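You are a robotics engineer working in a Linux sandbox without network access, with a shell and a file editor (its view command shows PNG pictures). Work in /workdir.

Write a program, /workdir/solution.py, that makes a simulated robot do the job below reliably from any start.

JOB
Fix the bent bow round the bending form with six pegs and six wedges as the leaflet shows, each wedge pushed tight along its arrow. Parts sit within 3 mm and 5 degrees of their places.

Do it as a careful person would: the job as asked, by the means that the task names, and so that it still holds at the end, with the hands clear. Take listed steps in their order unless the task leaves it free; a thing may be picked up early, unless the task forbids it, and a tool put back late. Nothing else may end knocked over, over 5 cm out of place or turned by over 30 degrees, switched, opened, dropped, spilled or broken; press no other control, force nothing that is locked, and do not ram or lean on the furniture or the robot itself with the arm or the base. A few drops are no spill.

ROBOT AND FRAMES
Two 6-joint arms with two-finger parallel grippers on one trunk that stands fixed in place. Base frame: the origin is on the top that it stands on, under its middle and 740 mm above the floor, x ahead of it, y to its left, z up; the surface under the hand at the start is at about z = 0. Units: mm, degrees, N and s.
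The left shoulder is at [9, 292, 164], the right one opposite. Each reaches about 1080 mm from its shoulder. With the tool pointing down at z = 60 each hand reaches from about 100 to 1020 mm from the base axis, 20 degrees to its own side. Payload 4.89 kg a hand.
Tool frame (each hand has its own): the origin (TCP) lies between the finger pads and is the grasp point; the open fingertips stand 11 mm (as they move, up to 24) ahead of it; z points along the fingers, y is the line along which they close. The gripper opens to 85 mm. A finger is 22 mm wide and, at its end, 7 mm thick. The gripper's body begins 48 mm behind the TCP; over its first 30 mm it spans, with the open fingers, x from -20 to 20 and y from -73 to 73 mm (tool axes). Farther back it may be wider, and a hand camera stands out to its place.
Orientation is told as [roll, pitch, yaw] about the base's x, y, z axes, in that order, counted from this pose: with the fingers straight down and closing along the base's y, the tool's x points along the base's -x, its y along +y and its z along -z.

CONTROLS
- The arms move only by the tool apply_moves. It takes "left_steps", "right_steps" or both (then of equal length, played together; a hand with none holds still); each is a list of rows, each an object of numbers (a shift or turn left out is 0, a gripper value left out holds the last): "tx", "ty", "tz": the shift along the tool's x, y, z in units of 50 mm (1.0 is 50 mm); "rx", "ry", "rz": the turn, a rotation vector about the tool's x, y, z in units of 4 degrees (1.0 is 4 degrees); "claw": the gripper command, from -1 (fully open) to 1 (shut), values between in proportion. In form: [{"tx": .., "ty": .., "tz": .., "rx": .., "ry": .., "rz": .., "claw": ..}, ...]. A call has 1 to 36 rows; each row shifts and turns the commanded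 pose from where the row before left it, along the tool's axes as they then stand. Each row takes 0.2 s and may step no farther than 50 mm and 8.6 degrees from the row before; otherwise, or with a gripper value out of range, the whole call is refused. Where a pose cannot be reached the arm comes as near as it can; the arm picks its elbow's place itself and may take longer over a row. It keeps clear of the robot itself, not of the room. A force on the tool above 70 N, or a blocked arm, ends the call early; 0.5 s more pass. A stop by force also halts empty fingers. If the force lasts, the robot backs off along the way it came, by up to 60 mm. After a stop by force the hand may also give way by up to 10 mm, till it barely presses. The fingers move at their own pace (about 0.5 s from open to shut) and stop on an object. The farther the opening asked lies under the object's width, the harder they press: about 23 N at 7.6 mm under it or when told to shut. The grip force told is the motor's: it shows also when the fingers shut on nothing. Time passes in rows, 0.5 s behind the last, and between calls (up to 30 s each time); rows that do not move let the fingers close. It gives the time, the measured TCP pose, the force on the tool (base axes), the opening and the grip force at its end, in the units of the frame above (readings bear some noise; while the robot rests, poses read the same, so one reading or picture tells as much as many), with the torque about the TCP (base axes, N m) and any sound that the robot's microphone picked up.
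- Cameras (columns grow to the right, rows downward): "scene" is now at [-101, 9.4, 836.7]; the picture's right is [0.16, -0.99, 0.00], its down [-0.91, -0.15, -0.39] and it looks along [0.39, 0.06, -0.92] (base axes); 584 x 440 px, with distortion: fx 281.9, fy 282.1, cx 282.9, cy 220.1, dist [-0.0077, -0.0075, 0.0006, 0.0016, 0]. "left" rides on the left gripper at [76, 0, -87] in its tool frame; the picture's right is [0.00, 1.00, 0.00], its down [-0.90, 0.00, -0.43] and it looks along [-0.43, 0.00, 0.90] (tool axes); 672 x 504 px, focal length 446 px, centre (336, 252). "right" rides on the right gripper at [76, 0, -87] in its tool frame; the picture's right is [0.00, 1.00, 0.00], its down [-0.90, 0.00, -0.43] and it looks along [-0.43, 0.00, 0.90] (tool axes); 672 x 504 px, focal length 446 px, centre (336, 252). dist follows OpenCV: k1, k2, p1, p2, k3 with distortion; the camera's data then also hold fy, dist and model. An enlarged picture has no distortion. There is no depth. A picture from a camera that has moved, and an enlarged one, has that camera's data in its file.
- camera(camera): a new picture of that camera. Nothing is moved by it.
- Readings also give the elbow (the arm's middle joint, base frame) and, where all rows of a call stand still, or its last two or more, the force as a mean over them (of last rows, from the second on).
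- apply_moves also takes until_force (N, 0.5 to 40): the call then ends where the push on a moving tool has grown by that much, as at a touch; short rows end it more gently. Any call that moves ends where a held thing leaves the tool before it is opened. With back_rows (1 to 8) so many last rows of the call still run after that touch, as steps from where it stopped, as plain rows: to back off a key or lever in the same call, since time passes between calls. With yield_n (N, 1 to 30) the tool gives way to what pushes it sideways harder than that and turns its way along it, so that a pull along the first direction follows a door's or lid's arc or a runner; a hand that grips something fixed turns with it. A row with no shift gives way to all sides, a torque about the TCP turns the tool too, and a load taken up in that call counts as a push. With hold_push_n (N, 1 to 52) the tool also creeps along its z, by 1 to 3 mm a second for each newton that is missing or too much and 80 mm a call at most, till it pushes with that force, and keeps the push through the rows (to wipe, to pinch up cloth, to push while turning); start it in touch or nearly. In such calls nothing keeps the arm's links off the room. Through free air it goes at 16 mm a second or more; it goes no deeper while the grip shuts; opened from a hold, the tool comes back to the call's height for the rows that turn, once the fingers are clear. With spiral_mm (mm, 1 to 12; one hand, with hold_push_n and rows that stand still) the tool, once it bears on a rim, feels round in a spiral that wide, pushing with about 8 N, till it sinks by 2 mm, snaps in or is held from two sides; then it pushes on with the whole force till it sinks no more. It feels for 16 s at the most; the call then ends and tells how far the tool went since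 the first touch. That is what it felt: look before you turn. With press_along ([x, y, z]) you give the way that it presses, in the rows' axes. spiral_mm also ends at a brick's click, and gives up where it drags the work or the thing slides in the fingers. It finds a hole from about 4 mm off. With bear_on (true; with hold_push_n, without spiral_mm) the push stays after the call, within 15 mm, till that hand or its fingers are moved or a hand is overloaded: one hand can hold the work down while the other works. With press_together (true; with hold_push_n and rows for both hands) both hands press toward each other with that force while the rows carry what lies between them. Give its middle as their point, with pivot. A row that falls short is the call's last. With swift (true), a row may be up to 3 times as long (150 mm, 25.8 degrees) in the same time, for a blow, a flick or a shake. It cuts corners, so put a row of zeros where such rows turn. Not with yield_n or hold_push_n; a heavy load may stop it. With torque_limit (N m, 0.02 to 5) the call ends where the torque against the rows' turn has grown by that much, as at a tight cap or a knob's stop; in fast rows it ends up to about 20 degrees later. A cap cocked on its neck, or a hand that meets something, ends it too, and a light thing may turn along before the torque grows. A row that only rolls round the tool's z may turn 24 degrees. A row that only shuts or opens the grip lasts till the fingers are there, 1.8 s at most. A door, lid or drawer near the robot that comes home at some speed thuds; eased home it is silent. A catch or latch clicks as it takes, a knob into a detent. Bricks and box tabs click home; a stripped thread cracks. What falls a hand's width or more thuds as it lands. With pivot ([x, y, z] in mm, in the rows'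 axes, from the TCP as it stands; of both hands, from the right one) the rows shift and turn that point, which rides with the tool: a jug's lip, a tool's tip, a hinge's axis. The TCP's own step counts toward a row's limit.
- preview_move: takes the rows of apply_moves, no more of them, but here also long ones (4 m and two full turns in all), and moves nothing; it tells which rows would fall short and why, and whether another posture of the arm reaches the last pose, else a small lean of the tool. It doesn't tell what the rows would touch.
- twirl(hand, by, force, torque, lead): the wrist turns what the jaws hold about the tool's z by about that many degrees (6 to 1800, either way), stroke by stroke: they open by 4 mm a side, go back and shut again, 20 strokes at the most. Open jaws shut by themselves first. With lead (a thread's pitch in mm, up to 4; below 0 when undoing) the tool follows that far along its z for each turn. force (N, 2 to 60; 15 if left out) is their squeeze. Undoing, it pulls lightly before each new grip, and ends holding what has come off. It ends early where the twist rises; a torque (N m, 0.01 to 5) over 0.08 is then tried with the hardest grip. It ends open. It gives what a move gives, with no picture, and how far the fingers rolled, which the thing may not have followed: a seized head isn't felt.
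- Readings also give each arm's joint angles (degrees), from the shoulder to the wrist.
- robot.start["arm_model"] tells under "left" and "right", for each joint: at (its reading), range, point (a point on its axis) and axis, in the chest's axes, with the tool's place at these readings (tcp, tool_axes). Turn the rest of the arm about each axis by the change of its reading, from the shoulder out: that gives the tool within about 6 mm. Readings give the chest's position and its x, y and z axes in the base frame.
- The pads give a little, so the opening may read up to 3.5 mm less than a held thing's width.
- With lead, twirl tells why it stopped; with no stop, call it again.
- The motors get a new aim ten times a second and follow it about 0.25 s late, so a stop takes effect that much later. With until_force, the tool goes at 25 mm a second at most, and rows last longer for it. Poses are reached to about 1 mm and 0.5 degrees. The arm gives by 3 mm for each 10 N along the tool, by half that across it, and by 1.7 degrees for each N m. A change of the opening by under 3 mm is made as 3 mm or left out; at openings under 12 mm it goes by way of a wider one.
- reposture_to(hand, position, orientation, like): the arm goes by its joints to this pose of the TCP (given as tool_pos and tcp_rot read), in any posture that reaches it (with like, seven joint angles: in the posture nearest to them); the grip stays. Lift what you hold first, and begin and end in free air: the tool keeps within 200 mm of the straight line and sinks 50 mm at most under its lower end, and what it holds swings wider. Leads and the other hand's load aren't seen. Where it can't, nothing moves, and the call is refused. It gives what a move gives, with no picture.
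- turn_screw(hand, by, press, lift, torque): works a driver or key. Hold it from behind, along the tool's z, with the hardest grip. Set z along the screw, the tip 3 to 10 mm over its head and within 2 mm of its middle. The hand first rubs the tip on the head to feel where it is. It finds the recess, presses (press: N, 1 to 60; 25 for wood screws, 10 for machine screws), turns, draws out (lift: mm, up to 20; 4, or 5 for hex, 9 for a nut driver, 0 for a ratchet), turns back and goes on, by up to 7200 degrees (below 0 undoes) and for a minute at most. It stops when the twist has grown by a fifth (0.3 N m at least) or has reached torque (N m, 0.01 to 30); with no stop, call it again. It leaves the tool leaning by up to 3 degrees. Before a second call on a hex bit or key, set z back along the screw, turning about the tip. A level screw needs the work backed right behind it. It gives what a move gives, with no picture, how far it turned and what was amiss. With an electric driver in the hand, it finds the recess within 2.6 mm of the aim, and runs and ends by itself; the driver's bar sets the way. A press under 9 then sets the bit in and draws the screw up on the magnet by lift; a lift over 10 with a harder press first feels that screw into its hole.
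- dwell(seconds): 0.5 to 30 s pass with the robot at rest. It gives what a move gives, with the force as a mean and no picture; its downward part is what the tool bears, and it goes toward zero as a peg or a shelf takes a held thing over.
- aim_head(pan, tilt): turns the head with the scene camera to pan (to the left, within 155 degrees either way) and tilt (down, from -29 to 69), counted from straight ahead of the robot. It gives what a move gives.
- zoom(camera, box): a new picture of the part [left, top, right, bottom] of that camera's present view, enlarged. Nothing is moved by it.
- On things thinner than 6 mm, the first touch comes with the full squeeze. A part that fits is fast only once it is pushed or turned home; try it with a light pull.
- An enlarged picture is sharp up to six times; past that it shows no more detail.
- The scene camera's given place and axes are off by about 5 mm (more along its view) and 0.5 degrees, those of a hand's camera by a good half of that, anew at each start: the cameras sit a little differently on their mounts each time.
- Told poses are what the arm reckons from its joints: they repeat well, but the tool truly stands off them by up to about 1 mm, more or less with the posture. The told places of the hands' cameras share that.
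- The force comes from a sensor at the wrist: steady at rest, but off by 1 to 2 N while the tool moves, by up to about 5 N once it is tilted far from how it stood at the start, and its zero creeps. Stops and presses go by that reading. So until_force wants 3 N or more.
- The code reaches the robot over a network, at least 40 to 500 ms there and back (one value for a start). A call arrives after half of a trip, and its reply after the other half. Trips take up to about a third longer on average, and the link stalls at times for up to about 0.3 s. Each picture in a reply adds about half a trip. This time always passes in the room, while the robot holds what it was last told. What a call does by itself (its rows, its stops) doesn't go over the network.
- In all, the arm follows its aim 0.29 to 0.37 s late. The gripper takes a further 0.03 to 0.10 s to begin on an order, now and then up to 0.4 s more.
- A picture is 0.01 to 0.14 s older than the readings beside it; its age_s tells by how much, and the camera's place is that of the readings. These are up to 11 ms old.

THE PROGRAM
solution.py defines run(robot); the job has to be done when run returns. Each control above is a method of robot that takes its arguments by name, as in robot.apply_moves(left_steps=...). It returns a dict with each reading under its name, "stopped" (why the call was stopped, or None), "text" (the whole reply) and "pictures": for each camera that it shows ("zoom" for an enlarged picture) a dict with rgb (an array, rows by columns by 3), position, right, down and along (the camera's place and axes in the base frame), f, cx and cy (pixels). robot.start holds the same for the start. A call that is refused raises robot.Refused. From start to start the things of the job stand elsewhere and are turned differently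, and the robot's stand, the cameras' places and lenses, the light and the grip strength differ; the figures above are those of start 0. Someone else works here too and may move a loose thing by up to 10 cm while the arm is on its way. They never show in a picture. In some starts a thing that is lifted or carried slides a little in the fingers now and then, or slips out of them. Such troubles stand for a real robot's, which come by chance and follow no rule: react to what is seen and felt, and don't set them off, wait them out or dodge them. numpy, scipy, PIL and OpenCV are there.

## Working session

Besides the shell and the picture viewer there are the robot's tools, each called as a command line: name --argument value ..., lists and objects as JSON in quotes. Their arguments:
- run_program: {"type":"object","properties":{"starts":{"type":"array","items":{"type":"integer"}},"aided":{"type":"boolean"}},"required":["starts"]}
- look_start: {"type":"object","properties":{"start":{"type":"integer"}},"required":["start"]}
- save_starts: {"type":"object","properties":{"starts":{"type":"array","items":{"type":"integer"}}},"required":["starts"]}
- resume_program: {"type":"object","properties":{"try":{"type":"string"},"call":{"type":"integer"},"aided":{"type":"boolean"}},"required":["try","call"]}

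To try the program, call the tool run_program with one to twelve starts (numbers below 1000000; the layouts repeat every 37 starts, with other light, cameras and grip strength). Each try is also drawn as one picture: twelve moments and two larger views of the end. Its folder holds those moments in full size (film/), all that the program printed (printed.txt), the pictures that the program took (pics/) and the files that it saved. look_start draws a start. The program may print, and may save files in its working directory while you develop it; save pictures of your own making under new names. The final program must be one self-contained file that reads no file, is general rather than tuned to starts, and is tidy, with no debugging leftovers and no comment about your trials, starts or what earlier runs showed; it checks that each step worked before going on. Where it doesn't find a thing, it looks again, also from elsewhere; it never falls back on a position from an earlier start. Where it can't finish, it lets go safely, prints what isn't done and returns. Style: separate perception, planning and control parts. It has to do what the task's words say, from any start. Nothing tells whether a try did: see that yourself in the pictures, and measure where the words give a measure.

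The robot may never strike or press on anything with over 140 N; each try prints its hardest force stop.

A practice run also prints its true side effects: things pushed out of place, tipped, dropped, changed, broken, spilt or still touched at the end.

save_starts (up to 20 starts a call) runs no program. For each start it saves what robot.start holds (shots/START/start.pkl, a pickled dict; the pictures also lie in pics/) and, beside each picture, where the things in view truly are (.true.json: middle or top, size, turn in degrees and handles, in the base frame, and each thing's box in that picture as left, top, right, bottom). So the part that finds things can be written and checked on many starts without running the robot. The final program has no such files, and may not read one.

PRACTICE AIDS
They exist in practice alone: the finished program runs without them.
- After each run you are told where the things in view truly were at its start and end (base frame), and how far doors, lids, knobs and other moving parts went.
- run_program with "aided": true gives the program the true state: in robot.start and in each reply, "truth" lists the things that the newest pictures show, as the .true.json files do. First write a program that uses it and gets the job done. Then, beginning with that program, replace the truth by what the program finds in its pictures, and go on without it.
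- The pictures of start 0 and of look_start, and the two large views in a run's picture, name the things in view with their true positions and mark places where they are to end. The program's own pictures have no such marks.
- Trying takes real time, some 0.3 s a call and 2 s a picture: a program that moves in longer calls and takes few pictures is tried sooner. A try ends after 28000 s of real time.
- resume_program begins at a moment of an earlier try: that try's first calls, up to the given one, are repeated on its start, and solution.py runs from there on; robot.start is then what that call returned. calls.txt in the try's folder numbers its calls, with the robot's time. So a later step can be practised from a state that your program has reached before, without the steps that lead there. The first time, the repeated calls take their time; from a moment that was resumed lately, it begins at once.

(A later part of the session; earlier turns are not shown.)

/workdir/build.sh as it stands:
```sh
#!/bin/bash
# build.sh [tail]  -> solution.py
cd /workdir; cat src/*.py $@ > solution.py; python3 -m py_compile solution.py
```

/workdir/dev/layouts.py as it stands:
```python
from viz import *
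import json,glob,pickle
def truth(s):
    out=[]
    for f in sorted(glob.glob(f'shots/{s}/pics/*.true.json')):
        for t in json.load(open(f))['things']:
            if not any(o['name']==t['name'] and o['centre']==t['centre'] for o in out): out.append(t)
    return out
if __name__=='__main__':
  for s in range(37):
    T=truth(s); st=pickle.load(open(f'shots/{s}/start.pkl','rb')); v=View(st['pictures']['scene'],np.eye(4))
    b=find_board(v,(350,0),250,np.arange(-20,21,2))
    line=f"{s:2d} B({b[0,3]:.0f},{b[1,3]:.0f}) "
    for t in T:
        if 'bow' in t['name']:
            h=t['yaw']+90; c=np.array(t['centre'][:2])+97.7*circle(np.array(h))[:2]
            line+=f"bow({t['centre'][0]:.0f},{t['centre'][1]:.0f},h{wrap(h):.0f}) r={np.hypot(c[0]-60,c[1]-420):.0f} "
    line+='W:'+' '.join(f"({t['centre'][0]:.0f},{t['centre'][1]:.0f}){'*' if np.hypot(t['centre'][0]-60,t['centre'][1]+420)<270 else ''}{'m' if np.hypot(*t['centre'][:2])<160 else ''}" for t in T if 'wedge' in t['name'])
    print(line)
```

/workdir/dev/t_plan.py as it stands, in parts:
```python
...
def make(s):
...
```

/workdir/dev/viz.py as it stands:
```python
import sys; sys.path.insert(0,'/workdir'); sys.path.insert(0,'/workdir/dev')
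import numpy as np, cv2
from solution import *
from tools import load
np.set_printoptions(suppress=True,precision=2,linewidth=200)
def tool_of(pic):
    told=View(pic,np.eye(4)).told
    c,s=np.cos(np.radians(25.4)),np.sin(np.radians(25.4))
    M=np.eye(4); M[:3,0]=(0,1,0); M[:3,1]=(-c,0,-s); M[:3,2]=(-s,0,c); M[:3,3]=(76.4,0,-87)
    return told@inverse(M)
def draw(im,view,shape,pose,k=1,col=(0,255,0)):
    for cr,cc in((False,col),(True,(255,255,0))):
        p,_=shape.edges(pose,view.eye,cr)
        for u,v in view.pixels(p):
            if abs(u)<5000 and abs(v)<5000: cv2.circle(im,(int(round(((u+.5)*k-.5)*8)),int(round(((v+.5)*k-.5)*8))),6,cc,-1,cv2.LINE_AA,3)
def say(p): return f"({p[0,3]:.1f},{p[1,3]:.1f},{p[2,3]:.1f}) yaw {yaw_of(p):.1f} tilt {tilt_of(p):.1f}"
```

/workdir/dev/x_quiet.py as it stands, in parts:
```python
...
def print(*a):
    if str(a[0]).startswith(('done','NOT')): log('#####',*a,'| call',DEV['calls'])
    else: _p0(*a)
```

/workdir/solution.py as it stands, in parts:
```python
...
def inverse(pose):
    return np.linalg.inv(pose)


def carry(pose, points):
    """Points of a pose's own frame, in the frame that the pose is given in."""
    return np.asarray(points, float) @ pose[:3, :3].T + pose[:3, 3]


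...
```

```bash
cd /workdir && cat src/20_perception.py src/22_board.py
```

```text
# =============================================================================
# Perception: pictures in, poses out
# =============================================================================

Fit = namedtuple("Fit", "pose support weakest seen")
Fit.__doc__ = """A pose; the share of its outline that edges bear out, in all and on its
weakest side; and the share of the outline that is in view, summed over the views."""


class View:
    """A picture with its camera's pose. Colours are counted from the table's.

    `robot` are the solids of the robot itself that may be in the way.
    """

    def __init__(self, picture, mount, robot=()):
        self.told = np.eye(4)
        self.told[:3] = np.column_stack(
            [picture[key] for key in ("right", "down", "along", "position")])
        self.pose = self.told @ mount
        self.focal, self.centre = picture["f"], np.array([picture["cx"], picture["cy"]])
        self.robot = robot
        rgb = np.asarray(picture["rgb"], np.float32)
        self.size = np.array(rgb.shape[1::-1])
        self.tone = np.sqrt(rgb + 4)
        logs = np.log(cv2.GaussianBlur(rgb, (0, 0), 0.8) + 6)
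        self.colour = np.dstack([logs[..., 0] - logs[..., 1], logs[..., 1] - logs[..., 2],
                                 logs[..., 1]])
        self.balance(np.zeros(3))

    @property
    def eye(self):
        return place_of(self.pose)

    def balance(self, table_colour):
        """Count the colours from the table's, which takes out the camera's cast."""
        self.red, self.yellow, self.light = (
            self.colour[..., i] - np.float32(table_colour[i]) for i in range(3))
        self.warm = self.red + self.yellow
        self.likenesses = {}
        return self

    def pixels(self, points, pose=None):
        local = carry(inverse(self.pose if pose is None else pose), points)
        return self.centre + self.focal * local[..., :2] / np.maximum(local[..., 2:], 1.0)

    def pixel_size(self, point):
        return np.linalg.norm(point - self.eye) / self.focal

    def sample(self, image, points):
        """The image's values at a grid (rows x columns x 3) of points."""
        pixels = self.pixels(points).astype(np.float32)
        return cv2.remap(image, pixels[..., 0], pixels[..., 1], cv2.INTER_LINEAR,
                         borderMode=cv2.BORDER_REPLICATE)

    def shows(self, points, others=()):
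        """Which points lie in the picture, behind neither the robot nor `others`."""
        pixels = self.pixels(points)
        shown = ((pixels > 3) & (pixels < self.size - 4)).all(-1)
        nearer = points + 5 * unit(self.eye - points)  # a finger may touch them
        for solids, ends, grown in ((self.robot, nearer, 1.0), (others, points, -0.7)):
            for solid in solids:
                shown[shown] = ~solid.blocks(self.eye, ends[shown], grown)
        return shown

    def shows_bare_table(self, grid):
        return ((np.abs(self.sample(self.warm, grid)) < 0.15)
                & (np.abs(self.sample(self.light, grid)) < 0.6) & self.shows(grid))

    def likeness(self, shape):
        """How much each pixel looks like the material of a shape, from 0 to 1."""
        if shape not in self.likenesses:
            if shape is WEDGE:
                image = ramp(self.red, 0.44, 0.56) * ramp(self.yellow - self.red, 0.18, 0.05)
            elif shape is PEG:
                ruddy = cv2.GaussianBlur(2 * self.red - self.yellow, (0, 0), 1.0)
                image = (ramp(self.red, 0.2, 0.35) * ramp(self.light, 0.35, 0.0)
                         * (1 + ramp(ruddy, 0.43, 0.49)) / 2)  # the form is walnut too, but duller
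            elif shape is LEAFLET:
                image = ramp(self.light, 0.45, 0.8) * ramp(self.warm, 0.62, 0.48)
            else:
                image = (ramp(self.warm, 0.35, 0.6) * ramp(self.red, 0.44, 0.36)
                         * ramp(self.light, -0.1, 0.4))
            self.likenesses[shape] = image
        return self.likenesses[shape]


def ramp(values, low, high):
    """0 at `low` and beyond, 1 at `high` and beyond."""
    return np.clip((values - low) / (high - low), 0, 1).astype(np.float32)


def grid_of(xs, ys, z=0.0):
    return lattice(xs, ys, [z]).reshape(len(xs), len(ys), 3)


def table_colour(views):
    """The colour of the blue table top: the median of the bluest dull pixels."""
    spots = grid_of(np.arange(0, 700, 12), np.arange(-600, 600, 12))
    colours = np.vstack([view.sample(view.colour, spots)[view.shows(spots)] for view in views])
    warmth = colours[:, 0] + colours[:, 1]
    dull = colours[:, 2] <= max(np.log(130), np.percentile(colours[:, 2], 10))
    bluest = np.percentile(warmth[dull], 8)
    return np.median(colours[dull & (warmth < bluest + 0.12)], axis=0)


# ---- fitting a shape to pictures

def sweep(views, shape, poses, shifts, step):
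    """Of the poses with the shifts, the one that best covers the shape's colour, and a score."""
    scores = np.zeros((len(poses), len(shifts)))
    for view in views:
        pixel = view.pixel_size(place_of(poses[0]))
        grain = max(step / 2, pixel)
        image = cv2.GaussianBlur(view.likeness(shape), (0, 0), 0.6 * grain / pixel)
        for row, pose in zip(scores, poses):
            points, across = shape.edges(pose, view.eye)
            every = slice(None, None, max(1, len(points) // 50))
            points, across = shifts[:, None] + points[every], across[every] * (1.5 + grain)
            row += (view.sample(image, points - across)
                    - view.sample(image, points + across)).mean(1) / len(views)
    i, j = np.unravel_index(scores.argmax(), scores.shape)
    return shift(*shifts[j]) @ poses[i], scores[i, j]


def edge_profiles(view, points, across, reach):
    """Offsets across an outline, with the strength and exact offset of edges there."""
    step = view.pixel_size(points.mean(0)) / 2
    offsets = np.arange(-np.ceil(reach / step) - 5, np.ceil(reach / step) + 6) * step
    tone = view.sample(view.tone, points[:, None] + across[:, None] * offsets[:, None])
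    slope = np.linalg.norm(ndimage.gaussian_filter1d(tone, 1.8, axis=1, order=1), axis=2) * 2
    before, here, after = slope[:, :-2], slope[:, 1:-1], slope[:, 2:]
    peaks = (here >= before) & (here > after)
    nudge = peaks * (after - before) / np.maximum(4 * here - 2 * (before + after), 1e-6)
    return offsets[1:-1] + nudge * step, peaks * here ** 2 / (here ** 2 + 0.35 ** 2)


class Trace:
    """A shape's edges in one view, and the picture's edges within some `width` of them.

    A move is a small shift and turn of the shape in the frame `pivot`.
    """

    def __init__(self, view, shape, pose, pivot, width, others):
        outline, creases = shape.edges(pose, view.eye), shape.edges(pose, view.eye, True)
        points, across = map(np.vstack, zip(outline, creases))
        outer, shown = np.arange(len(points)) < len(outline[0]), view.shows(points, others)
        points, across, self.outer = points[shown], across[shown], outer[shown]
        self.seen = shown[outer].mean() if self.outer.sum() >= 12 else 0.0
        if self.seen:
            self.finest = max(0.4, 0.9 * view.pixel_size(points.mean(0)))
            self.width = max(width, self.finest)
            self.offsets, self.strength = edge_profiles(view, points, across, 2.5 * self.width)
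            local, direction = carry(inverse(pivot), points), across @ pivot[:3, :3]
            self.slopes = np.c_[direction, np.radians(np.cross(local, direction))]
            self.facing = unit(view.pixels(points + across) - view.pixels(points))

    def nearness(self, move, blur):
        misses = (self.offsets - (self.slopes @ move)[:, None]) / blur
        return self.strength * np.exp(-0.5 * misses ** 2)

    def equations(self, move, narrowing):
        """The normal equations for a better move."""
        blur = self.width * max(0.5, self.finest / self.width) ** narrowing
        pull = self.nearness(move, blur)
        total = pull.sum(1) + 1e-9
        weight = np.where(self.outer, 1.0, 0.2) * total / (total + 0.25) / (4 * blur ** 2)
        return (self.slopes.T @ (self.slopes * weight[:, None]),
                self.slopes.T @ (weight * (pull * self.offsets).sum(1) / total))

    def support(self, move):
        """How well the outline is borne out: in all, and on its weakest side."""
        borne = self.nearness(move, 1.5 * self.finest).max(1)[self.outer]
        sides = circle(np.arange(0, 360, 45))[:, :2] @ self.facing[self.outer].T > 0.7
        return borne.mean(), min((borne[side].mean() for side in sides if side.sum() >= 4),
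                                 default=0.0)


def fit_shape(views, shape, pose, slack, reach=3.0, pivot=None, others=()):
    """Draw a shape's edges onto those in the pictures.

    `slack` is how far the pose may be off, as shifts and turns in the frame
    `pivot` (level axes at the shape's origin if left out). `others` are solids
    that may stand in front of it.
    """
    pivot = shift(*place_of(pose)) if pivot is None else pivot
    firmness = np.maximum(np.array(slack, float), 1e-4) ** -2
    start, change = inverse(pivot) @ pose, np.zeros(6)
    for width in (reach, reach / 2, reach / 4, 0.0):
        traces = [Trace(view, shape, pose, pivot, width, others) for view in views]
        traces = [trace for trace in traces if trace.seen]
        if not traces:
            return Fit(pose, 0.0, 0.0, 0.0)
        move = np.zeros(6)
        for narrowing in np.linspace(0, 1, 8):
            normal, pull = map(sum, zip(*(trace.equations(move, narrowing) for trace in traces)))
            move = np.linalg.solve(normal + np.diag(firmness), pull - change * firmness)
        change = change + move
        pose = pivot @ step_pose(change) @ start
    seen = [trace.seen for trace in traces]
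    return Fit(pose, *np.average([trace.support(move) for trace in traces], 0, seen), sum(seen))


def colour_share(views, shape, pose, others=()):
    """How well the inside of a shape's outline shows its material."""
    shares = []
    for view in views:
        points, across = shape.edges(pose, view.eye)
        inside = view.sample(view.likeness(shape), (points - across * 2.5)[None])[0]
        shares.extend(inside[view.shows(points, others)])
    return float(np.mean(shares)) if shares else 0.0

# ---- the board, and the cameras' mounts

def find_board(view, centre, reach, yaws):
    """The board's pose from the pattern of its six dark holes, or None."""
    step, rim = 1.5, 160
    offsets = np.arange(-reach - rim, reach + rim, step)
    grid = grid_of(centre[0] + offsets, centre[1] + offsets, BOARD_TOP)
    light = view.sample(view.light, grid)
    dark = ndimage.gaussian_filter(light, 11 / step) - ndimage.gaussian_filter(light, 4 / step)
    dark = np.where(view.shows(grid), np.clip(dark, -0.2, 0.3), 0)
    edge = round(rim / step)
    span = len(offsets) - 2 * edge
    best, best_score = None, 0.75
    for yaw in yaws:
        corners = np.round(carry(turn(z=yaw), HOLES)[:, :2] / step).astype(int) + edge
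        score = sum(dark[i:i + span, j:j + span] for i, j in corners)
        i, j = np.unravel_index(score.argmax(), score.shape)
        if score[i, j] > best_score:
            best, best_score = level(*grid[i + edge, j + edge, :2], 0, yaw), score[i, j]
    return best


def find_disc(view, image, centre, radius, reach):
    """The middle of a level disc that is darker than its surround, or None."""
    step, rim = 0.5, radius + 4
    offsets = np.arange(-reach - rim, reach + rim + 0.1, step)
    grid = grid_of(offsets, offsets) + centre
    half = int(rim / step)
    distance = np.hypot(*np.mgrid[-half:half + 1, -half:half + 1]) * step
    pattern = (distance > radius).astype(np.float32)
    match = cv2.matchTemplate(view.sample(image, grid), pattern, cv2.TM_CCOEFF_NORMED)
    i, j = np.unravel_index(match.argmax(), match.shape)
    centre, spokes = grid[i + half, j + half], circle(np.arange(0, 360, 10))
    if match.max() < 0.6 or not view.shows(centre + spokes * (radius + 3)).all():
        return None
    radii = radius + np.arange(-2.5, 2.5, 0.1)
    terms = np.c_[spokes[:, :2], np.ones(len(spokes))]
    for _ in range(2):
        profiles = view.sample(image, centre + spokes[:, None] * radii[:, None])
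        found = radii[ndimage.gaussian_filter1d(profiles, 3, axis=1, order=1).argmax(1)]
        ring = least_squares(lambda x: terms @ x - found, [0, 0, radius],
                             loss="soft_l1", f_scale=0.2)
        centre = centre + (*ring.x[:2], 0)
    return centre if np.median(np.abs(ring.fun)) < 0.3 else None


def find_hole(view, centre, reach):
    return find_disc(view, view.tone.sum(2), centre, HOLE_RADIUS, reach)


def board_marks(view, board, reach):
    """The holes and screws that a view shows: their board points and pixels."""
    marks = [(point, find_hole(view, carry(board, point), reach)) for point in HOLES]
    marks += [(point, find_disc(view, view.warm, carry(board, point), SCREW_RADIUS, reach))
              for point in SCREWS]
    marks = [mark for mark in marks if mark[1] is not None]
    points, seen_at = np.reshape(marks, (-1, 2, 3)).transpose(1, 0, 2)
    return points, view.pixels(seen_at)


def calibrate(views, board, board_known=False):
    """A camera's true mount and the board's pose, from views of the board."""
    yaws = yaw_of(board) + np.arange(-3, 3.1, 1.0)
    guesses = [find_board(view, place_of(board), 35, yaws) for view in views]
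    guesses = [board if guess is None else guess for guess in guesses]
    firmness = np.r_[[0.1] * 3, [1.0] * 3, [100.0 * board_known] * 3]
    unknown = np.zeros(9)

    def unpack(x):
        return step_pose(x[:6]), board @ level(x[6], x[7], 0, x[8])

    for reach in (7, 3):
        marks = [board_marks(*pair, reach) for pair in zip(views, guesses)]
        if sum(len(points) >= 4 for points, _ in marks) <= len(views) / 2:
            raise Trouble("too few of the board's holes and screws were seen")

        def misses(x):
            mount, pose = unpack(x)
            errors = [(view.pixels(carry(pose, points), view.told @ mount) - pixels).ravel()
                      for view, (points, pixels) in zip(views, marks)]
            return np.concatenate(errors + [x * firmness])

        solution = least_squares(misses, unknown, loss="soft_l1", f_scale=0.7)
        unknown = solution.x
        mount, found = unpack(unknown)
        guesses = [found] * len(views)
        for view in views:
            view.pose = view.told @ mount
    if np.median(np.abs(solution.fun)) > 1.0:
        raise Trouble("the views of the board do not agree")
    return mount, found


def board_in_view(view, board):
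    """The board's pose as this one view has it."""
    points, pixels = board_marks(view, board, 3)
    if len(points) < 4:
        return board

    def misses(x):
        return (view.pixels(carry(board @ level(x[0], x[1], 0, x[2]), points)) - pixels).ravel()

    x = least_squares(misses, np.zeros(3), loss="soft_l1", f_scale=0.5).x
    return board @ level(x[0], x[1], 0, x[2])


def find_table(view, board):
    """The table top's low and high corner in the board's frame."""
    xs, ys = np.arange(-800, 900, 10), np.arange(-1100, 1100, 10)
    bare = view.shows_bare_table(carry(board, grid_of(xs, ys)))
    bare = ndimage.binary_opening(bare, np.ones((5, 5)))
    xs, ys = xs[bare.sum(1) >= 20], ys[bare.sum(0) >= 20]
    if not len(xs) or not len(ys):
        raise Trouble("the table top was not found")
    return np.array([xs[0], ys[0]]) - 10, np.array([xs[-1], ys[-1]]) + 10
```

```bash
cd /workdir && cat src/24_bench.py src/26_close.py
```

```text
# ---- what stands where

class Bench:
    """The table with the board, the things that lie about and those in their places."""

    def __init__(self, board, table):
        self.table = table
        self.loose, self.fitted = [], {}
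        self.set_board(board)

    def set_board(self, board):
        self.board = board
        far, wide = self.table[1][0] + 20, 3000
        self.top = Solid(board, oblong((-wide, -wide), (wide, wide)), -wide, 0)
        self.wall = Solid(board, oblong((far, -wide), (wide, wide)), 0, wide)
        self.fixture = [Solid(board, BOARD_OUTLINE, 0, BOARD_TOP),
                        Solid(board, FORM_OUTLINE, 0, FORM_TOP)]

    def all_of(self, shape):
        return [part for part in self.loose if part.shape is shape]

    def forget(self, *parts):
        self.loose = [part for part in self.loose if part not in parts]

    def note(self, part):
        """Enter a part, in place of an older sighting of it."""
        reach = 18 if part.shape in (PEG, WEDGE) else np.inf
        self.forget(*(old for old in self.all_of(part.shape) if apart(old.spot, part.spot) < reach))
        self.loose.append(part)

    def room(self):
        """The table, the wall and the leaflet with the space behind it."""
        return [self.top, self.wall] + [
            Solid(leaflet.pose, LEAFLET.pieces[0], -300, LEAFLET.height / 2)
            for leaflet in self.all_of(LEAFLET)]

    def things(self, but=None):
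        """The solids of the board and of all parts."""
        return self.fixture + joined(
            part.solids for part in self.loose + list(self.fitted.values())
            if part is not but and part.shape is not LEAFLET)

    def backdrop(self, shape):
        """What may hide a loose part of a shape, and is known to be none."""
        known = [part for part in self.loose if part.shape not in (shape, LEAFLET)
                 and not in_block(part)] + list(self.fitted.values())
        if shape is not BLOCK:
            known += filter(in_block, self.loose)
        return (self.fixture + joined(part.solids for part in known)
                + ([] if shape is LEAFLET else self.room()[2:]))

    def on_table(self, points, margin=0.0):
        local = carry(inverse(self.board), points)[..., :2]
        return ((local > self.table[0] + margin) & (local < self.table[1] - margin)).all(-1)

    def on_board(self, point):
        return self.fixture[0].distance(np.r_[point[:2], 1.0]) < 0

    def is_fitted(self, part):
        """Whether a sighting is of a part that is in its place."""
        return any(other.shape is part.shape and apart(other.pose, part.pose) < 22
                   for other in self.fitted.values())

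    def grounded(self, points):
        """The points, moved onto the surface that a thing would rest on there."""
        points = np.array(points, float) * (1, 1, 0)
        heights = [solid.top * (solid.distance(points + (0, 0, 1)) < 0)
                   for solid in self.fixture + joined(block.solids for block in self.all_of(BLOCK))]
        points[..., 2] = np.max(heights, axis=0)
        return points

    def spots(self, step):
        """A grid of points over the table top."""
        low, high = self.table
        return carry(self.board, grid_of(np.arange(low[0], high[0], step),
                                         np.arange(low[1], high[1], step)))


# ---- finding the loose things

Search = namedtuple("Search", "blur least reach step yaw_step score sure heights")
Search.__doc__ = """How a shape is searched for: as a patch of its colour that stands out by at
`least` so much after a `blur`, and then within `reach` of the patch. A pose counts from a
`score` and a sureness on. What leans on something is sought at `heights` over the ground."""
SEARCHES = {WEDGE: Search(7, 0.15, 20, 4, 12, 0.2, 0.6, (0, 12)),
            PEG: Search(7, 0.12, 28, 4, 12, 0.22, 0.35, (0, 12)),
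            BOW: Search(60, 0.02, 130, 10, 8, 0.1, 0.6, (15, 35, 55)),
            BLOCK: Search(25, 0.3, 40, 8, 10, 0.1, 0.6, ()),
            LEAFLET: Search(70, 0.3, 130, 13, 6, 0.1, 0.6, ())}


def sureness(views, shape, fit, others, least_seen=0.25):
    """How sure a fit is, from 0 to 1."""
    return float(fit.support * ramp(colour_share(views, shape, fit.pose, others), 0.0, 0.5)
                 * ramp(fit.seen, least_seen, 2 * least_seen) * ramp(fit.weakest, -0.4, 0.4))


def overlap(part, solids):
    """How deep a part would reach into the table or into other things."""
    middles = [np.r_[piece.mean(0)[:2], 0] for piece in part.shape.pieces]
    points = carry(part.pose, np.vstack([part.shape.sparse, middles]))
    return -min([points[:, 2].min()] + [solid.distance(points).min() for solid in solids])


def refit(views, part, others, reach=3.0, least_seen=0.25):
    """A resting part fitted anew, and how sure that is."""
    size = np.abs(part.shape.points[:, 0]).max()
    spin = 0 if part.posture is PEG_UPRIGHT else np.degrees(reach / size)
    fit = fit_shape(views, part.shape, part.pose, (reach, reach, 0, 0, 0, spin), reach,
                    others=others)
    return resting(part.posture, fit.pose), sureness(views, part.shape, fit, others, least_seen)


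def level_poses(views, shape, centre, heights):
    """For each posture that has any likeness, its likeliest pose round `centre`."""
    search = SEARCHES[shape]
    for posture in POSTURES[shape]:
        yaws = np.arange(0, 360 / len(posture.alike), search.yaw_step)
        if posture is PEG_UPRIGHT:
            yaws = [0]
        elif shape is LEAFLET:
            yaws = np.arange(-30, 31, search.yaw_step)
        offsets = np.arange(-search.reach, search.reach + 1, search.step)
        pose, score = sweep(views, shape, [level(*centre, yaw) @ posture.rest for yaw in yaws],
                            lattice(offsets, offsets, heights), search.step)
        if score > search.score:
            yield posture, pose


def narrow_down(views, shape, pose, step, free):
    """A likelier pose within a step. Unless it is `free`, it stays level at its height."""
    pivot = shift(*carry(pose, shape.centre))
    angle = np.degrees(step / np.linalg.norm(shape.points - shape.centre, axis=1).max())
    tilts, spins = ([(-angle, 0, angle)] * 2 if free else ([0], np.linspace(-2, 2, 7) * angle))
    poses = [pivot @ turn(*each) @ inverse(pivot) @ pose for each in lattice(tilts, tilts, spins)]
    offsets = np.linspace(-step, step, 5)
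    return sweep(views, shape, poses, lattice(offsets, offsets, offsets if free else [0]),
                 step / 2)[0]


def best_of(sightings, others):
    """The surest of the pairs of part and sureness that has room among other things."""
    return max((pair for pair in sightings if overlap(pair[0], others) < 3),
               key=lambda pair: pair[1], default=(None, 0.0))


def identify(views, shape, centre, others):
    """The part that rests flat near `centre`, and how sure that is."""
    step, found = SEARCHES[shape].step, []
    for posture, pose in level_poses(views, shape, centre, [0]):
        pose = narrow_down(views, shape, pose, step, free=False)
        found.append(refit(views, resting(posture, pose), others, max(3.0, step / 2)))
    return best_of(found, others)


def identify_leaning(views, shape, centre, others):
    """The part that leans on something near `centre`, and how sure that is."""
    found = []
    for _, pose in level_poses(views, shape, centre, SEARCHES[shape].heights):
        for step in (12, 12, 8, 8, 5, 3):
            pose = narrow_down(views, shape, pose, step, free=True)
        fit = fit_shape(views, shape, pose, [3] * 6, others=others)
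        found.append((leaning(shape, fit.pose), sureness(views, shape, fit, others, 0.6)))
    return best_of(found, others)


def patches(views, bench, shape, others):
    """The places where the views show something of a shape's colour, the plainest first."""
    search, step = SEARCHES[shape], 4.0
    ground = bench.grounded(bench.spots(step)) if shape in (PEG, WEDGE) else bench.spots(step)
    middles = ground + (0, 0, min(posture.rest[2, 3] for posture in POSTURES[shape]))
    shown = np.array([view.shows(middles, others) for view in views])
    cover = (shown * [view.sample(view.likeness(shape), middles) for view in views]).sum(0)
    cover = cover / np.maximum(shown.sum(0), 1) * bench.on_table(middles, 10 + search.blur / 2)
    if shape is not LEAFLET:
        for solid in bench.room()[2:]:
            cover *= solid.distance(middles) > 5
    cover = (ndimage.gaussian_filter(cover, search.blur / step)
             - ndimage.gaussian_filter(cover, 4 * search.blur / step, mode="constant"))
    peaks = (cover > search.least) & (
        cover == ndimage.maximum_filter(cover, round(2 * search.reach / step)))
    return ground[peaks][np.argsort(-cover[peaks])]


def find_parts(views, bench, shape, doubt=0.0):
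    """The loose parts of a shape that the views show, pegs in their block aside.

    With some `doubt` it also gives those that are worth a closer look.
    """
    others = bench.backdrop(shape)
    sightings = [refit(views, resting(PEG_UPRIGHT, bench.board @ station.peg), others, 2.0)
                 for station in STATIONS if shape is PEG]
    centres = list(patches(views, bench, shape, others)[:12])
    if shape is BOW:  # it does not stand out on the board
        centres.append(place_of(bench.board))
    for centre in centres:
        part, sure = identify(views, shape, centre, others)
        if sure < 0.75 and len(views) > 1 and SEARCHES[shape].heights:
            other, rival = identify_leaning(views, shape, centre, others)
            if rival > sure + 0.12:
                part, sure = other, rival
        sightings.append((part, sure))
    found = []
    for part, sure in sorted(sightings, key=lambda pair: -pair[1]):
        if (sure > SEARCHES[shape].sure - doubt and bench.on_table(part.centre)
                and not bench.is_fitted(part)
                and all(apart(part.pose, other.pose) > 15 for other in found)):
            found.append(part)
    return found if shape in (PEG, WEDGE) else found[:1]


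def in_block(part):
    return part.posture is PEG_UPRIGHT and abs(part.spot[2, 3] - BLOCK_SLOTS[0, 2]) < 0.3


def pegs_in(views, bench, block):
    """The pegs that stand in a block just seen, or that may do so out of sight."""
    unmoved = any(block.is_like(old) for old in bench.all_of(BLOCK))

    def is_there(peg):
        if share_shown(views, peg) > 0.7:
            return refit(views, peg, block.solids, 2.0)[1] > 0.4
        return not unmoved or any(peg.is_like(old) for old in bench.all_of(PEG))

    slots = (Part(PEG_UPRIGHT, block.spot @ shift(*slot)) for slot in BLOCK_SLOTS)
    return list(filter(is_there, slots))


def share_shown(views, part, others=()):
    """How much of a part lies in the best of the views."""
    return max(view.shows(carry(part.pose, part.shape.sparse), others).mean() for view in views)


# ---- parts in the hand and on the board

def refit_load(view, tool, shape, held, others):
    """How a part lies in the hand, which it may have slid or swivelled in."""
    pad, in_pad = tool @ PAD, inverse(PAD) @ held
    step = np.degrees(4.0 / np.linalg.norm(carry(in_pad, shape.sparse), axis=1).max())
    spin = 0.0 if shape is PEG else 2.5
    fit = fit_shape([view], shape, tool @ held, (0.4, 0.4, 0.3, 0.2, 0.2, spin), 2.0, pad, others)
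    for most in (12, 30):
        swivels = step * np.arange(-(most // step), most // step + 1)
        slid = max((fit_shape([view], shape, pad @ shift(z=out) @ turn(y=swivel) @ in_pad,
                              (2.5, 0.7, 2.5, 1.0, step, spin), 3.0, pad, others)
                    for swivel in swivels for out in (0, 4)), key=lambda each: each.support)
        if slid.support > fit.support + 0.1:
            fit = slid
        if fit.support > 0.6:
            break
    return inverse(tool) @ fit.pose, fit.support


def read_bow(view, board, others):
    """The pose of the bow near its seat, in the board's frame, and how sure that is."""
    board = board_in_view(view, board)
    fit = max((fit_shape([view], BOW, board @ shift(x=ahead) @ BOW_SEAT, (3, 3, 0, 0, 0, 2),
                         others=others) for ahead in range(0, 40, 5)),
              key=lambda each: each.support)
    return inverse(board) @ fit.pose, fit.support


def board_at_arrow(view, board, station, others):
    """The board's pose, shifted to where a view has a station's arrow."""
    arrow = fit_shape([view], ARROW_HEAD, board @ station.arrow, (1.5, 1.5, 0, 0, 0, 0), 2.5,
                      others=others)
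    if arrow.weakest > 0.5 and arrow.seen > 0.8:
        return arrow.pose @ inverse(station.arrow)
    return board


def rear_contrast(view, pose):
    """How sharply a wedge's colour stops at its thick end, were it at this pose."""
    edge = lattice([-WEDGE_LENGTH / 2], np.arange(-6, 7, 2), [WEDGE.height / 2])
    steps = lattice((0.3, 0.8, 2.0, 5.0), [0], [0])[:, None]
    image = view.likeness(WEDGE)
    return (view.sample(image, carry(pose, edge + steps))
            - view.sample(image, carry(pose, edge - steps))).mean()


def read_wedge(view, board, station, expected, others):
    """A wedge's state at its station, and how sure that is."""
    fits = [fit_shape([view], WEDGE, board @ station.wedge_at(advance, expected.gap, swing),
                      (3, 3, 0, 0, 0, 3), 2.0, others=others)
            for advance in expected.advance + np.array([0, 4, -4, -8])
            for swing in expected.swing + np.array([0, 4])]
    rough = max(fits, key=lambda fit: fit.support + 0.3 * fit.weakest).pose
    slid = max((rough @ shift(x=slide) for slide in np.arange(-10, 10, 0.25)),
               key=lambda pose: rear_contrast(view, pose))
    fit = fit_shape([view], WEDGE, slid, (0.5, 2, 0, 0, 0, 2), 1.5, slid, others)
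    return station.state_of(inverse(board) @ fit.pose), fit.support
```

```bash
cd /workdir && export OMP_NUM_THREADS=1 OPENBLAS_NUM_THREADS=1; (time timeout 550 python3 dev/t_fall.py) 2>&1 | cut -c1-200 | tail -50
```

```text
2 peg [429.0, -260.0, 40.0] 0 PEG_UPRIGHT err 0.9 tilt 0 [('PEG_LYING', '(267.2,-131.8,10.2) yaw -5.3 tilt 6.4', 207)] 9s
9 peg [507.0, -262.0, 23.0] 119 PEG_LYING err 1.6 tilt 28 [] 9s
11 peg [294.0, -88.0, 39.0] 0 PEG_UPRIGHT err 1.4 tilt 0 [('PEG_LYING', '(439.5,-233.6,26.0) yaw 149.8 tilt 0.0', 27)] 6s
17 wedge [322.0, -83.0, 49.0] 90 WEDGE_ON_SIDE err 1.5 tilt 27 [] 9s
36 peg [529.0, -243.0, 40.0] 0 PEG_UPRIGHT err 0.9 tilt 0 [('PEG_LYING', '(488.9,-53.6,30.0) yaw 78.7 tilt 0.0', 38)] 6s
40 wedge [390.0, -104.0, 41.0] 0 WEDGE_UPRIGHT err 0.4 tilt 0 [('WEDGE_UPRIGHT', '(312.4,189.5,30.0) yaw -7.2 tilt 0.0', 16)] 10s
43 peg [379.0, -201.0, 34.0] 0 PEG_UPRIGHT err 1.7 tilt 0 [('PEG_UPRIGHT', '(435.0,-381.8,26.0) yaw -13.2 tilt 0.0', 20)] 7s
45 wedge [529.0, 45.0, 19.0] 146 WEDGE_UPRIGHT err 1.8 tilt 33 [] 4s
51 peg [466.0, -87.0, 64.0] 0 MISSED [] 4s
52 peg [466.0, -319.0, 34.0] 90 PEG_LYING err 1.2 tilt 0 [('PEG_UPRIGHT', '(473.4,-55.4,5.0) yaw 0.0 tilt 0.0', 27)] 6s
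68 bow [362.0, 269.0, 29.0] 10 BOW_FLAT err 1.1 tilt 10 [] 5s
70 bow [392.0, 77.0, 53.0] 7 BOW_FLAT err 1.1 tilt 7 [] 5s
71 bow [345.0, 214.0, 35.0] 14 BOW_FLAT err 1.2 tilt 14 [] 5s
73 bow [289.0, 70.0, 33.0] 13 BOW_FLAT err 2.1 tilt 13 [] 5s
74 mean time 5.3 max 9.8

real	3m19.400s
user	6m30.994s
sys	0m0.857s
```

```bash
cd /workdir && export OMP_NUM_THREADS=1 OPENBLAS_NUM_THREADS=1; (time timeout 500 python3 dev/t_survey.py 'runs/040_*' 'runs/031_*') 2>&1 | cut -c1-200 | tail -20; (time timeout 400 python3 dev/t_plan.py) 2>&1 | cut -c1-120 | grep -E 'NONE|LOOP|x|real'
```

```text
runs/031_start12 nz 21 W7 P6 ['new wedge [ 386. -375.   30.]']
runs/031_start13 nz 21 W6 P6 []
runs/031_start24 nz 21 W7 P6 []
runs/040_start389 nz 21 W6 P6 []
runs/040_start400 nz 21 W7 P6 []
runs/040_start401 nz 21 W6 P6 []
runs/040_start402 nz 21 W6 P6 []
runs/040_start403 nz 21 W6 P6 []
runs/040_start405 nz 21 W6 P6 []
runs/040_start406 nz 21 W6 P6 []

real	0m19.766s
user	0m37.696s
sys	0m0.885s
0 R | R R | R R R R xxxRr40>R 6
21 L | R R | R R R R xL 4
22 L | R R | R R R R NONE[(array([ 242., -199.]), -162)] 4
25 L | R R | R R R xR L Rr20>R 6
34 L | R R | R R R xL L L 4
real	2m48.296s
```

```bash
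cd /workdir && export OMP_NUM_THREADS=1 OPENBLAS_NUM_THREADS=1; cat /tmp/src_ctx9a/*.py > solution.py; python3 dev/t_plan.py 22 | cut -c1-150; ./build.sh; python3 - <<'E'
import sys; sys.path.insert(0,'/workdir/dev')
from t_plan import *
bench,A,v=make(22)
print(say(bench.board))
for p in bench.loose: print(p.shape.name,say(p.spot), carry(inverse(bench.board),p.centre).round())
E
grep -n 'MOVE WEDGE' runs/*_start22/log.txt runs/*_start392/log.txt runs/*_start59/log.txt 2>/dev/null | cut -c1-220 | tail -12
```

```text
22 L | R R | R R R R NONE[(array([ 242., -199.]), -162)] 5
(355.5,-18.5,0.0) yaw 0.0 tilt 0.0
bow (406.4,354.0,0.0) yaw 174.0 tilt 0.0 [ 41. 374.  10.]
peg (446.0,-286.0,6.0) yaw 0.0 tilt 0.0 [  90. -268.   40.]
wedge (638.0,-310.0,0.0) yaw -106.0 tilt 0.0 [ 282. -292.   11.]
peg (442.0,-336.0,6.0) yaw 0.0 tilt 0.0 [  86. -318.   40.]
wedge (265.0,-286.0,0.0) yaw 105.0 tilt 0.0 [ -90. -268.   11.]
peg (437.0,-385.0,6.0) yaw 0.0 tilt 0.0 [  82. -366.   40.]
wedge (242.0,-199.0,0.0) yaw -162.0 tilt 0.0 [-114. -180.   11.]
peg (496.0,-290.0,6.0) yaw 0.0 tilt 0.0 [ 140. -272.   40.]
wedge (492.0,-476.0,0.0) yaw 114.0 tilt 0.0 [ 136. -458.   11.]
peg (492.0,-340.0,6.0) yaw 0.0 tilt 0.0 [ 136. -322.   40.]
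wedge (158.0,-125.0,0.0) yaw -169.0 tilt 0.0 [-198. -106.   11.]
peg (487.0,-390.0,6.0) yaw 0.0 tilt 0.0 [ 132. -372.   40.]
leaflet (606.0,0.0,0.0) yaw 0.0 tilt 0.0 [250.  18. 132.]
peg block (467.0,-338.0,0.0) yaw -95.0 tilt 0.0 [ 112. -320.   13.]
runs/029_start22/log.txt:423:  MOVE WEDGE_UPRIGHT (278.6,-294.8,-0.0) yaw 125.4 tilt 0.0 take (293.5,-314.8,33.0) yaw -61.3 tilt 15.0 target (482.8,20.0,41.0) yaw 136.1 tilt 0.0 parked False w 18
runs/029_start22/log.txt:428:  MOVE WEDGE_UPRIGHT (266.6,-285.3,0.0) yaw 104.3 tilt 0.0 take (273.3,-309.3,33.0) yaw -82.4 tilt 15.0 target (482.8,20.0,41.0) yaw 136.1 tilt 0.0 parked False w 18
runs/029_start22/log.txt:476:  MOVE WEDGE_UPRIGHT (126.2,-85.9,-0.0) yaw 176.2 tilt 0.0 take (155.1,-87.7,31.0) yaw -10.4 tilt 0.0 target (319.4,127.9,41.0) yaw -152.3 tilt 0.0 parked False w 18
runs/029_start22/log.txt:490:  MOVE WEDGE_UPRIGHT (158.1,-124.1,0.0) yaw -169.5 tilt 0.0 take (186.6,-118.7,31.0) yaw 3.8 tilt 0.0 target (319.4,127.9,41.0) yaw -152.3 tilt 0.0 parked False w 18
runs/029_start22/log.txt:543:  MOVE WEDGE_UPRIGHT (361.6,-409.0,0.0) yaw -100.5 tilt 0.0 take (366.8,-380.4,31.0) yaw 72.8 tilt 0.0 target (417.8,111.5,41.0) yaw -173.9 tilt 0.0 parked False w 18
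runs/029_start22/log.txt:559:  MOVE WEDGE_UPRIGHT (493.1,-475.8,0.0) yaw 114.1 tilt 0.0 take (505.0,-502.2,31.0) yaw -72.6 tilt 0.0 target (417.8,111.5,41.0) yaw -173.9 tilt 0.0 parked False w 18
runs/029_start22/log.txt:616:  MOVE WEDGE_UPRIGHT (608.2,-304.9,-0.0) yaw -132.3 tilt 0.0 take (625.4,-286.9,33.0) yaw 54.3 tilt 15.0 target (482.9,-27.8,41.0) yaw -136.0 tilt 0.0 parked False w 18
runs/029_start22/log.txt:629:  MOVE WEDGE_UPRIGHT (638.5,-309.3,0.0) yaw -106.9 tilt 0.0 take (646.4,-285.7,33.0) yaw 79.7 tilt 15.0 target (482.9,-27.8,41.0) yaw -136.0 tilt 0.0 parked False w 18
runs/029_start22/log.txt:676:  MOVE WEDGE_UPRIGHT (194.7,-195.3,0.0) yaw -162.5 tilt 0.0 take (222.4,-186.7,31.0) yaw 24.1 tilt 0.0 target (319.6,-135.9,41.0) yaw 152.4 tilt 0.0 parked False w 18
runs/029_start22/log.txt:693:  MOVE WEDGE_UPRIGHT (243.6,-434.7,0.0) yaw -56.5 tilt 0.0 take (227.7,-410.4,31.0) yaw 130.2 tilt 0.0 target (319.6,-135.9,41.0) yaw 152.4 tilt 0.0 parked False w 18
runs/029_start22/log.txt:744:  MOVE WEDGE_UPRIGHT (242.9,-198.0,0.0) yaw -162.1 tilt 0.0 take (242.9,-198.0,21.0) yaw 92.6 tilt 0.0 target (352.2,-4.0,65.0) yaw -150.0 tilt 0.0 parked True w 60
runs/029_start22/log.txt:759:  MOVE WEDGE_UPRIGHT (352.2,-4.0,54.0) yaw -150.0 tilt 0.0 take (377.4,10.4,85.0) yaw 36.7 tilt 0.0 target (418.0,-119.4,41.0) yaw 174.0 tilt 0.0 parked False w 18
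```

```bash
cd /workdir && for r in 031_start12 031_start24 040_start400; do echo $r; grep -m 20 'find wedge' runs/$r/log.txt | sed -n 7,12p | cut -c1-420; grep -m3 'find peg block' runs/$r/log.txt | tail -1 | cut -c1-150; done; ls runs/031_start12/*.jpg | sed -n 1,30p | xargs -n1 basename | tr '\n' ' '
```

```text
031_start12
  find wedge [('WEDGE_UPRIGHT', '(152.9,-299.9,-0.0) yaw 153.5 tilt 0.0', [([154.0, -301.0, 11.0], 154.0, 0)]), ('WEDGE_UPRIGHT', '(253.8,-299.2,-0.0) yaw -9.3 tilt 0.0', [([255.0, -300.0, 11.0], -9.0, 0)]), ('WEDGE_UPRIGHT', '(189.1,-426.0,0.0) yaw -100.7 tilt 0.0', [([191.0, -427.0, 11.0], -101.0, 0)]), ('WEDGE_UPRIGHT', '(257.9,-417.9,0.0) yaw 1.0 tilt 0.0', [([260.0, -419.0, 11.0], 2.0, 0)]), ('WEDGE_UPRIGHT', '(
  find wedge []
  find wedge []
  find wedge [('WEDGE_UPRIGHT', '(398.3,-388.1,-0.0) yaw 136.3 tilt 0.0', [([400.0, -388.0, 11.0], 137.0, 0)]), ('WEDGE_UPRIGHT', '(592.7,-271.6,0.0) yaw 23.7 tilt 0.0', [([594.0, -271.0, 11.0], 24.0, 0)]), ('WEDGE_UPRIGHT', '(253.1,-299.1,0.0) yaw -8.9 tilt 0.0', [([255.0, -300.0, 11.0], -9.0, 0)])]
  find wedge []
  find wedge []
  find peg block [('BLOCK_FLAT', '(431.5,-256.5,0.0) yaw 69.0 tilt 0.0', [])]
031_start24
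  find wedge [('WEDGE_UPRIGHT', '(190.8,-139.7,-0.0) yaw 93.4 tilt 0.0', [([192.0, -141.0, 11.0], 94.0, 0)]), ('WEDGE_UPRIGHT', '(254.1,-222.0,-0.0) yaw -51.0 tilt 0.0', [([255.0, -223.0, 11.0], -51.0, 0)]), ('WEDGE_UPRIGHT', '(233.1,-503.2,-0.0) yaw 159.5 tilt 0.0', [([235.0, -504.0, 11.0], 160.0, 0)]), ('WEDGE_UPRIGHT', '(138.7,-282.3,-0.0) yaw 5.2 tilt 0.0', [([140.0, -283.0, 11.0], 6.0, 0)]), ('WEDGE_UPRIGHT', '(
  find wedge [('WEDGE_UPRIGHT', '(190.7,-139.9,-0.0) yaw 93.8 tilt 0.0', [([192.0, -141.0, 11.0], 94.0, 0)]), ('WEDGE_UPRIGHT', '(254.2,-222.0,-0.0) yaw -51.0 tilt 0.0', [([255.0, -223.0, 11.0], -51.0, 0)]), ('WEDGE_UPRIGHT', '(138.7,-282.3,-0.0) yaw 5.2 tilt 0.0', [([140.0, -283.0, 11.0], 6.0, 0)])]
  find wedge []
  find wedge [('WEDGE_UPRIGHT', '(358.2,-458.5,0.0) yaw -59.1 tilt 0.0', [([360.0, -459.0, 11.0], -59.0, 0)]), ('WEDGE_ON_END', '(281.6,-393.6,-0.0) yaw 46.3 tilt 0.0', [([283.0, -421.0, 11.0], -142.0, 0)])]
  find wedge []
  find wedge []
  find peg block [('BLOCK_FLAT', '(442.1,-308.8,-0.0) yaw 78.0 tilt 0.0', [])]
040_start400
  find wedge [('WEDGE_UPRIGHT', '(127.1,-267.2,-0.0) yaw -139.4 tilt 0.0', []), ('WEDGE_UPRIGHT', '(234.1,-262.2,0.0) yaw 123.1 tilt 0.0', []), ('WEDGE_UPRIGHT', '(139.0,-169.5,0.0) yaw -160.2 tilt 0.0', []), ('WEDGE_UPRIGHT', '(314.8,-243.6,-0.0) yaw 108.8 tilt 0.0', []), ('WEDGE_UPRIGHT', '(298.8,-150.8,-0.0) yaw 160.0 tilt 0.0', []), ('WEDGE_UPRIGHT', '(381.3,-487.1,-0.0) yaw 41.0 tilt 0.0', [])]
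  find wedge [('WEDGE_UPRIGHT', '(139.1,-169.6,0.0) yaw -160.3 tilt 0.0', []), ('WEDGE_UPRIGHT', '(315.0,-244.1,-0.0) yaw 108.8 tilt 0.0', []), ('WEDGE_UPRIGHT', '(298.9,-150.9,0.0) yaw 160.1 tilt 0.0', []), ('WEDGE_UPRIGHT', '(234.6,-263.8,-0.0) yaw 121.1 tilt 0.0', []), ('WEDGE_ON_END', '(138.4,-253.1,0.0) yaw 74.0 tilt 0.0', [])]
  find wedge []
  find wedge [('WEDGE_UPRIGHT', '(314.5,-243.7,0.0) yaw 108.7 tilt 0.0', []), ('WEDGE_UPRIGHT', '(381.2,-487.2,0.0) yaw 41.0 tilt 0.0', []), ('WEDGE_UPRIGHT', '(298.7,-151.2,-0.0) yaw 160.4 tilt 0.0', [])]
  find wedge [('WEDGE_UPRIGHT', '(297.9,-152.6,0.0) yaw 163.4 tilt 0.0', [])]
  find wedge []
  find peg block [('BLOCK_FLAT', '(483.1,-281.2,0.0) yaw 92.6 tilt 0.0', [])]
v007_leafl0.jpg v008_peg b0.jpg v009_bow0.jpg v009_peg b0.jpg v010_bow0.jpg v011_wedge0.jpg v014_wedge0.jpg v056_leafl0.jpg v057_peg b0.jpg v058_bow0.jpg v058_peg b0.jpg v059_bow0.jpg v060_wedge0.jpg v063_wedge0.jpg v074_bow0.jpg v074_bow1.jpg v074_bow2.jpg v077_hover.jpg v087_load.jpg v090_load.jpg v103_hover.jpg v109_load.jpg v121_hover.jpg v149_hover.jpg v155_load.jpg v167_hover.jpg v181_peg b0.jpg v181_peg b1.jpg v181_peg b2.jpg v193_hover.jpg 
```

```bash
cd /workdir && cat dev/x_quiet.py; cp solution.py /tmp/solution_v9a.py; ./build.sh dev/tail.py dev/x_quiet.py
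```

```text
_p0=print
def print(*a):
    if str(a[0]).startswith(('done','NOT')): log('#####',*a,'| call',DEV['calls'])
    else: _p0(*a)
```

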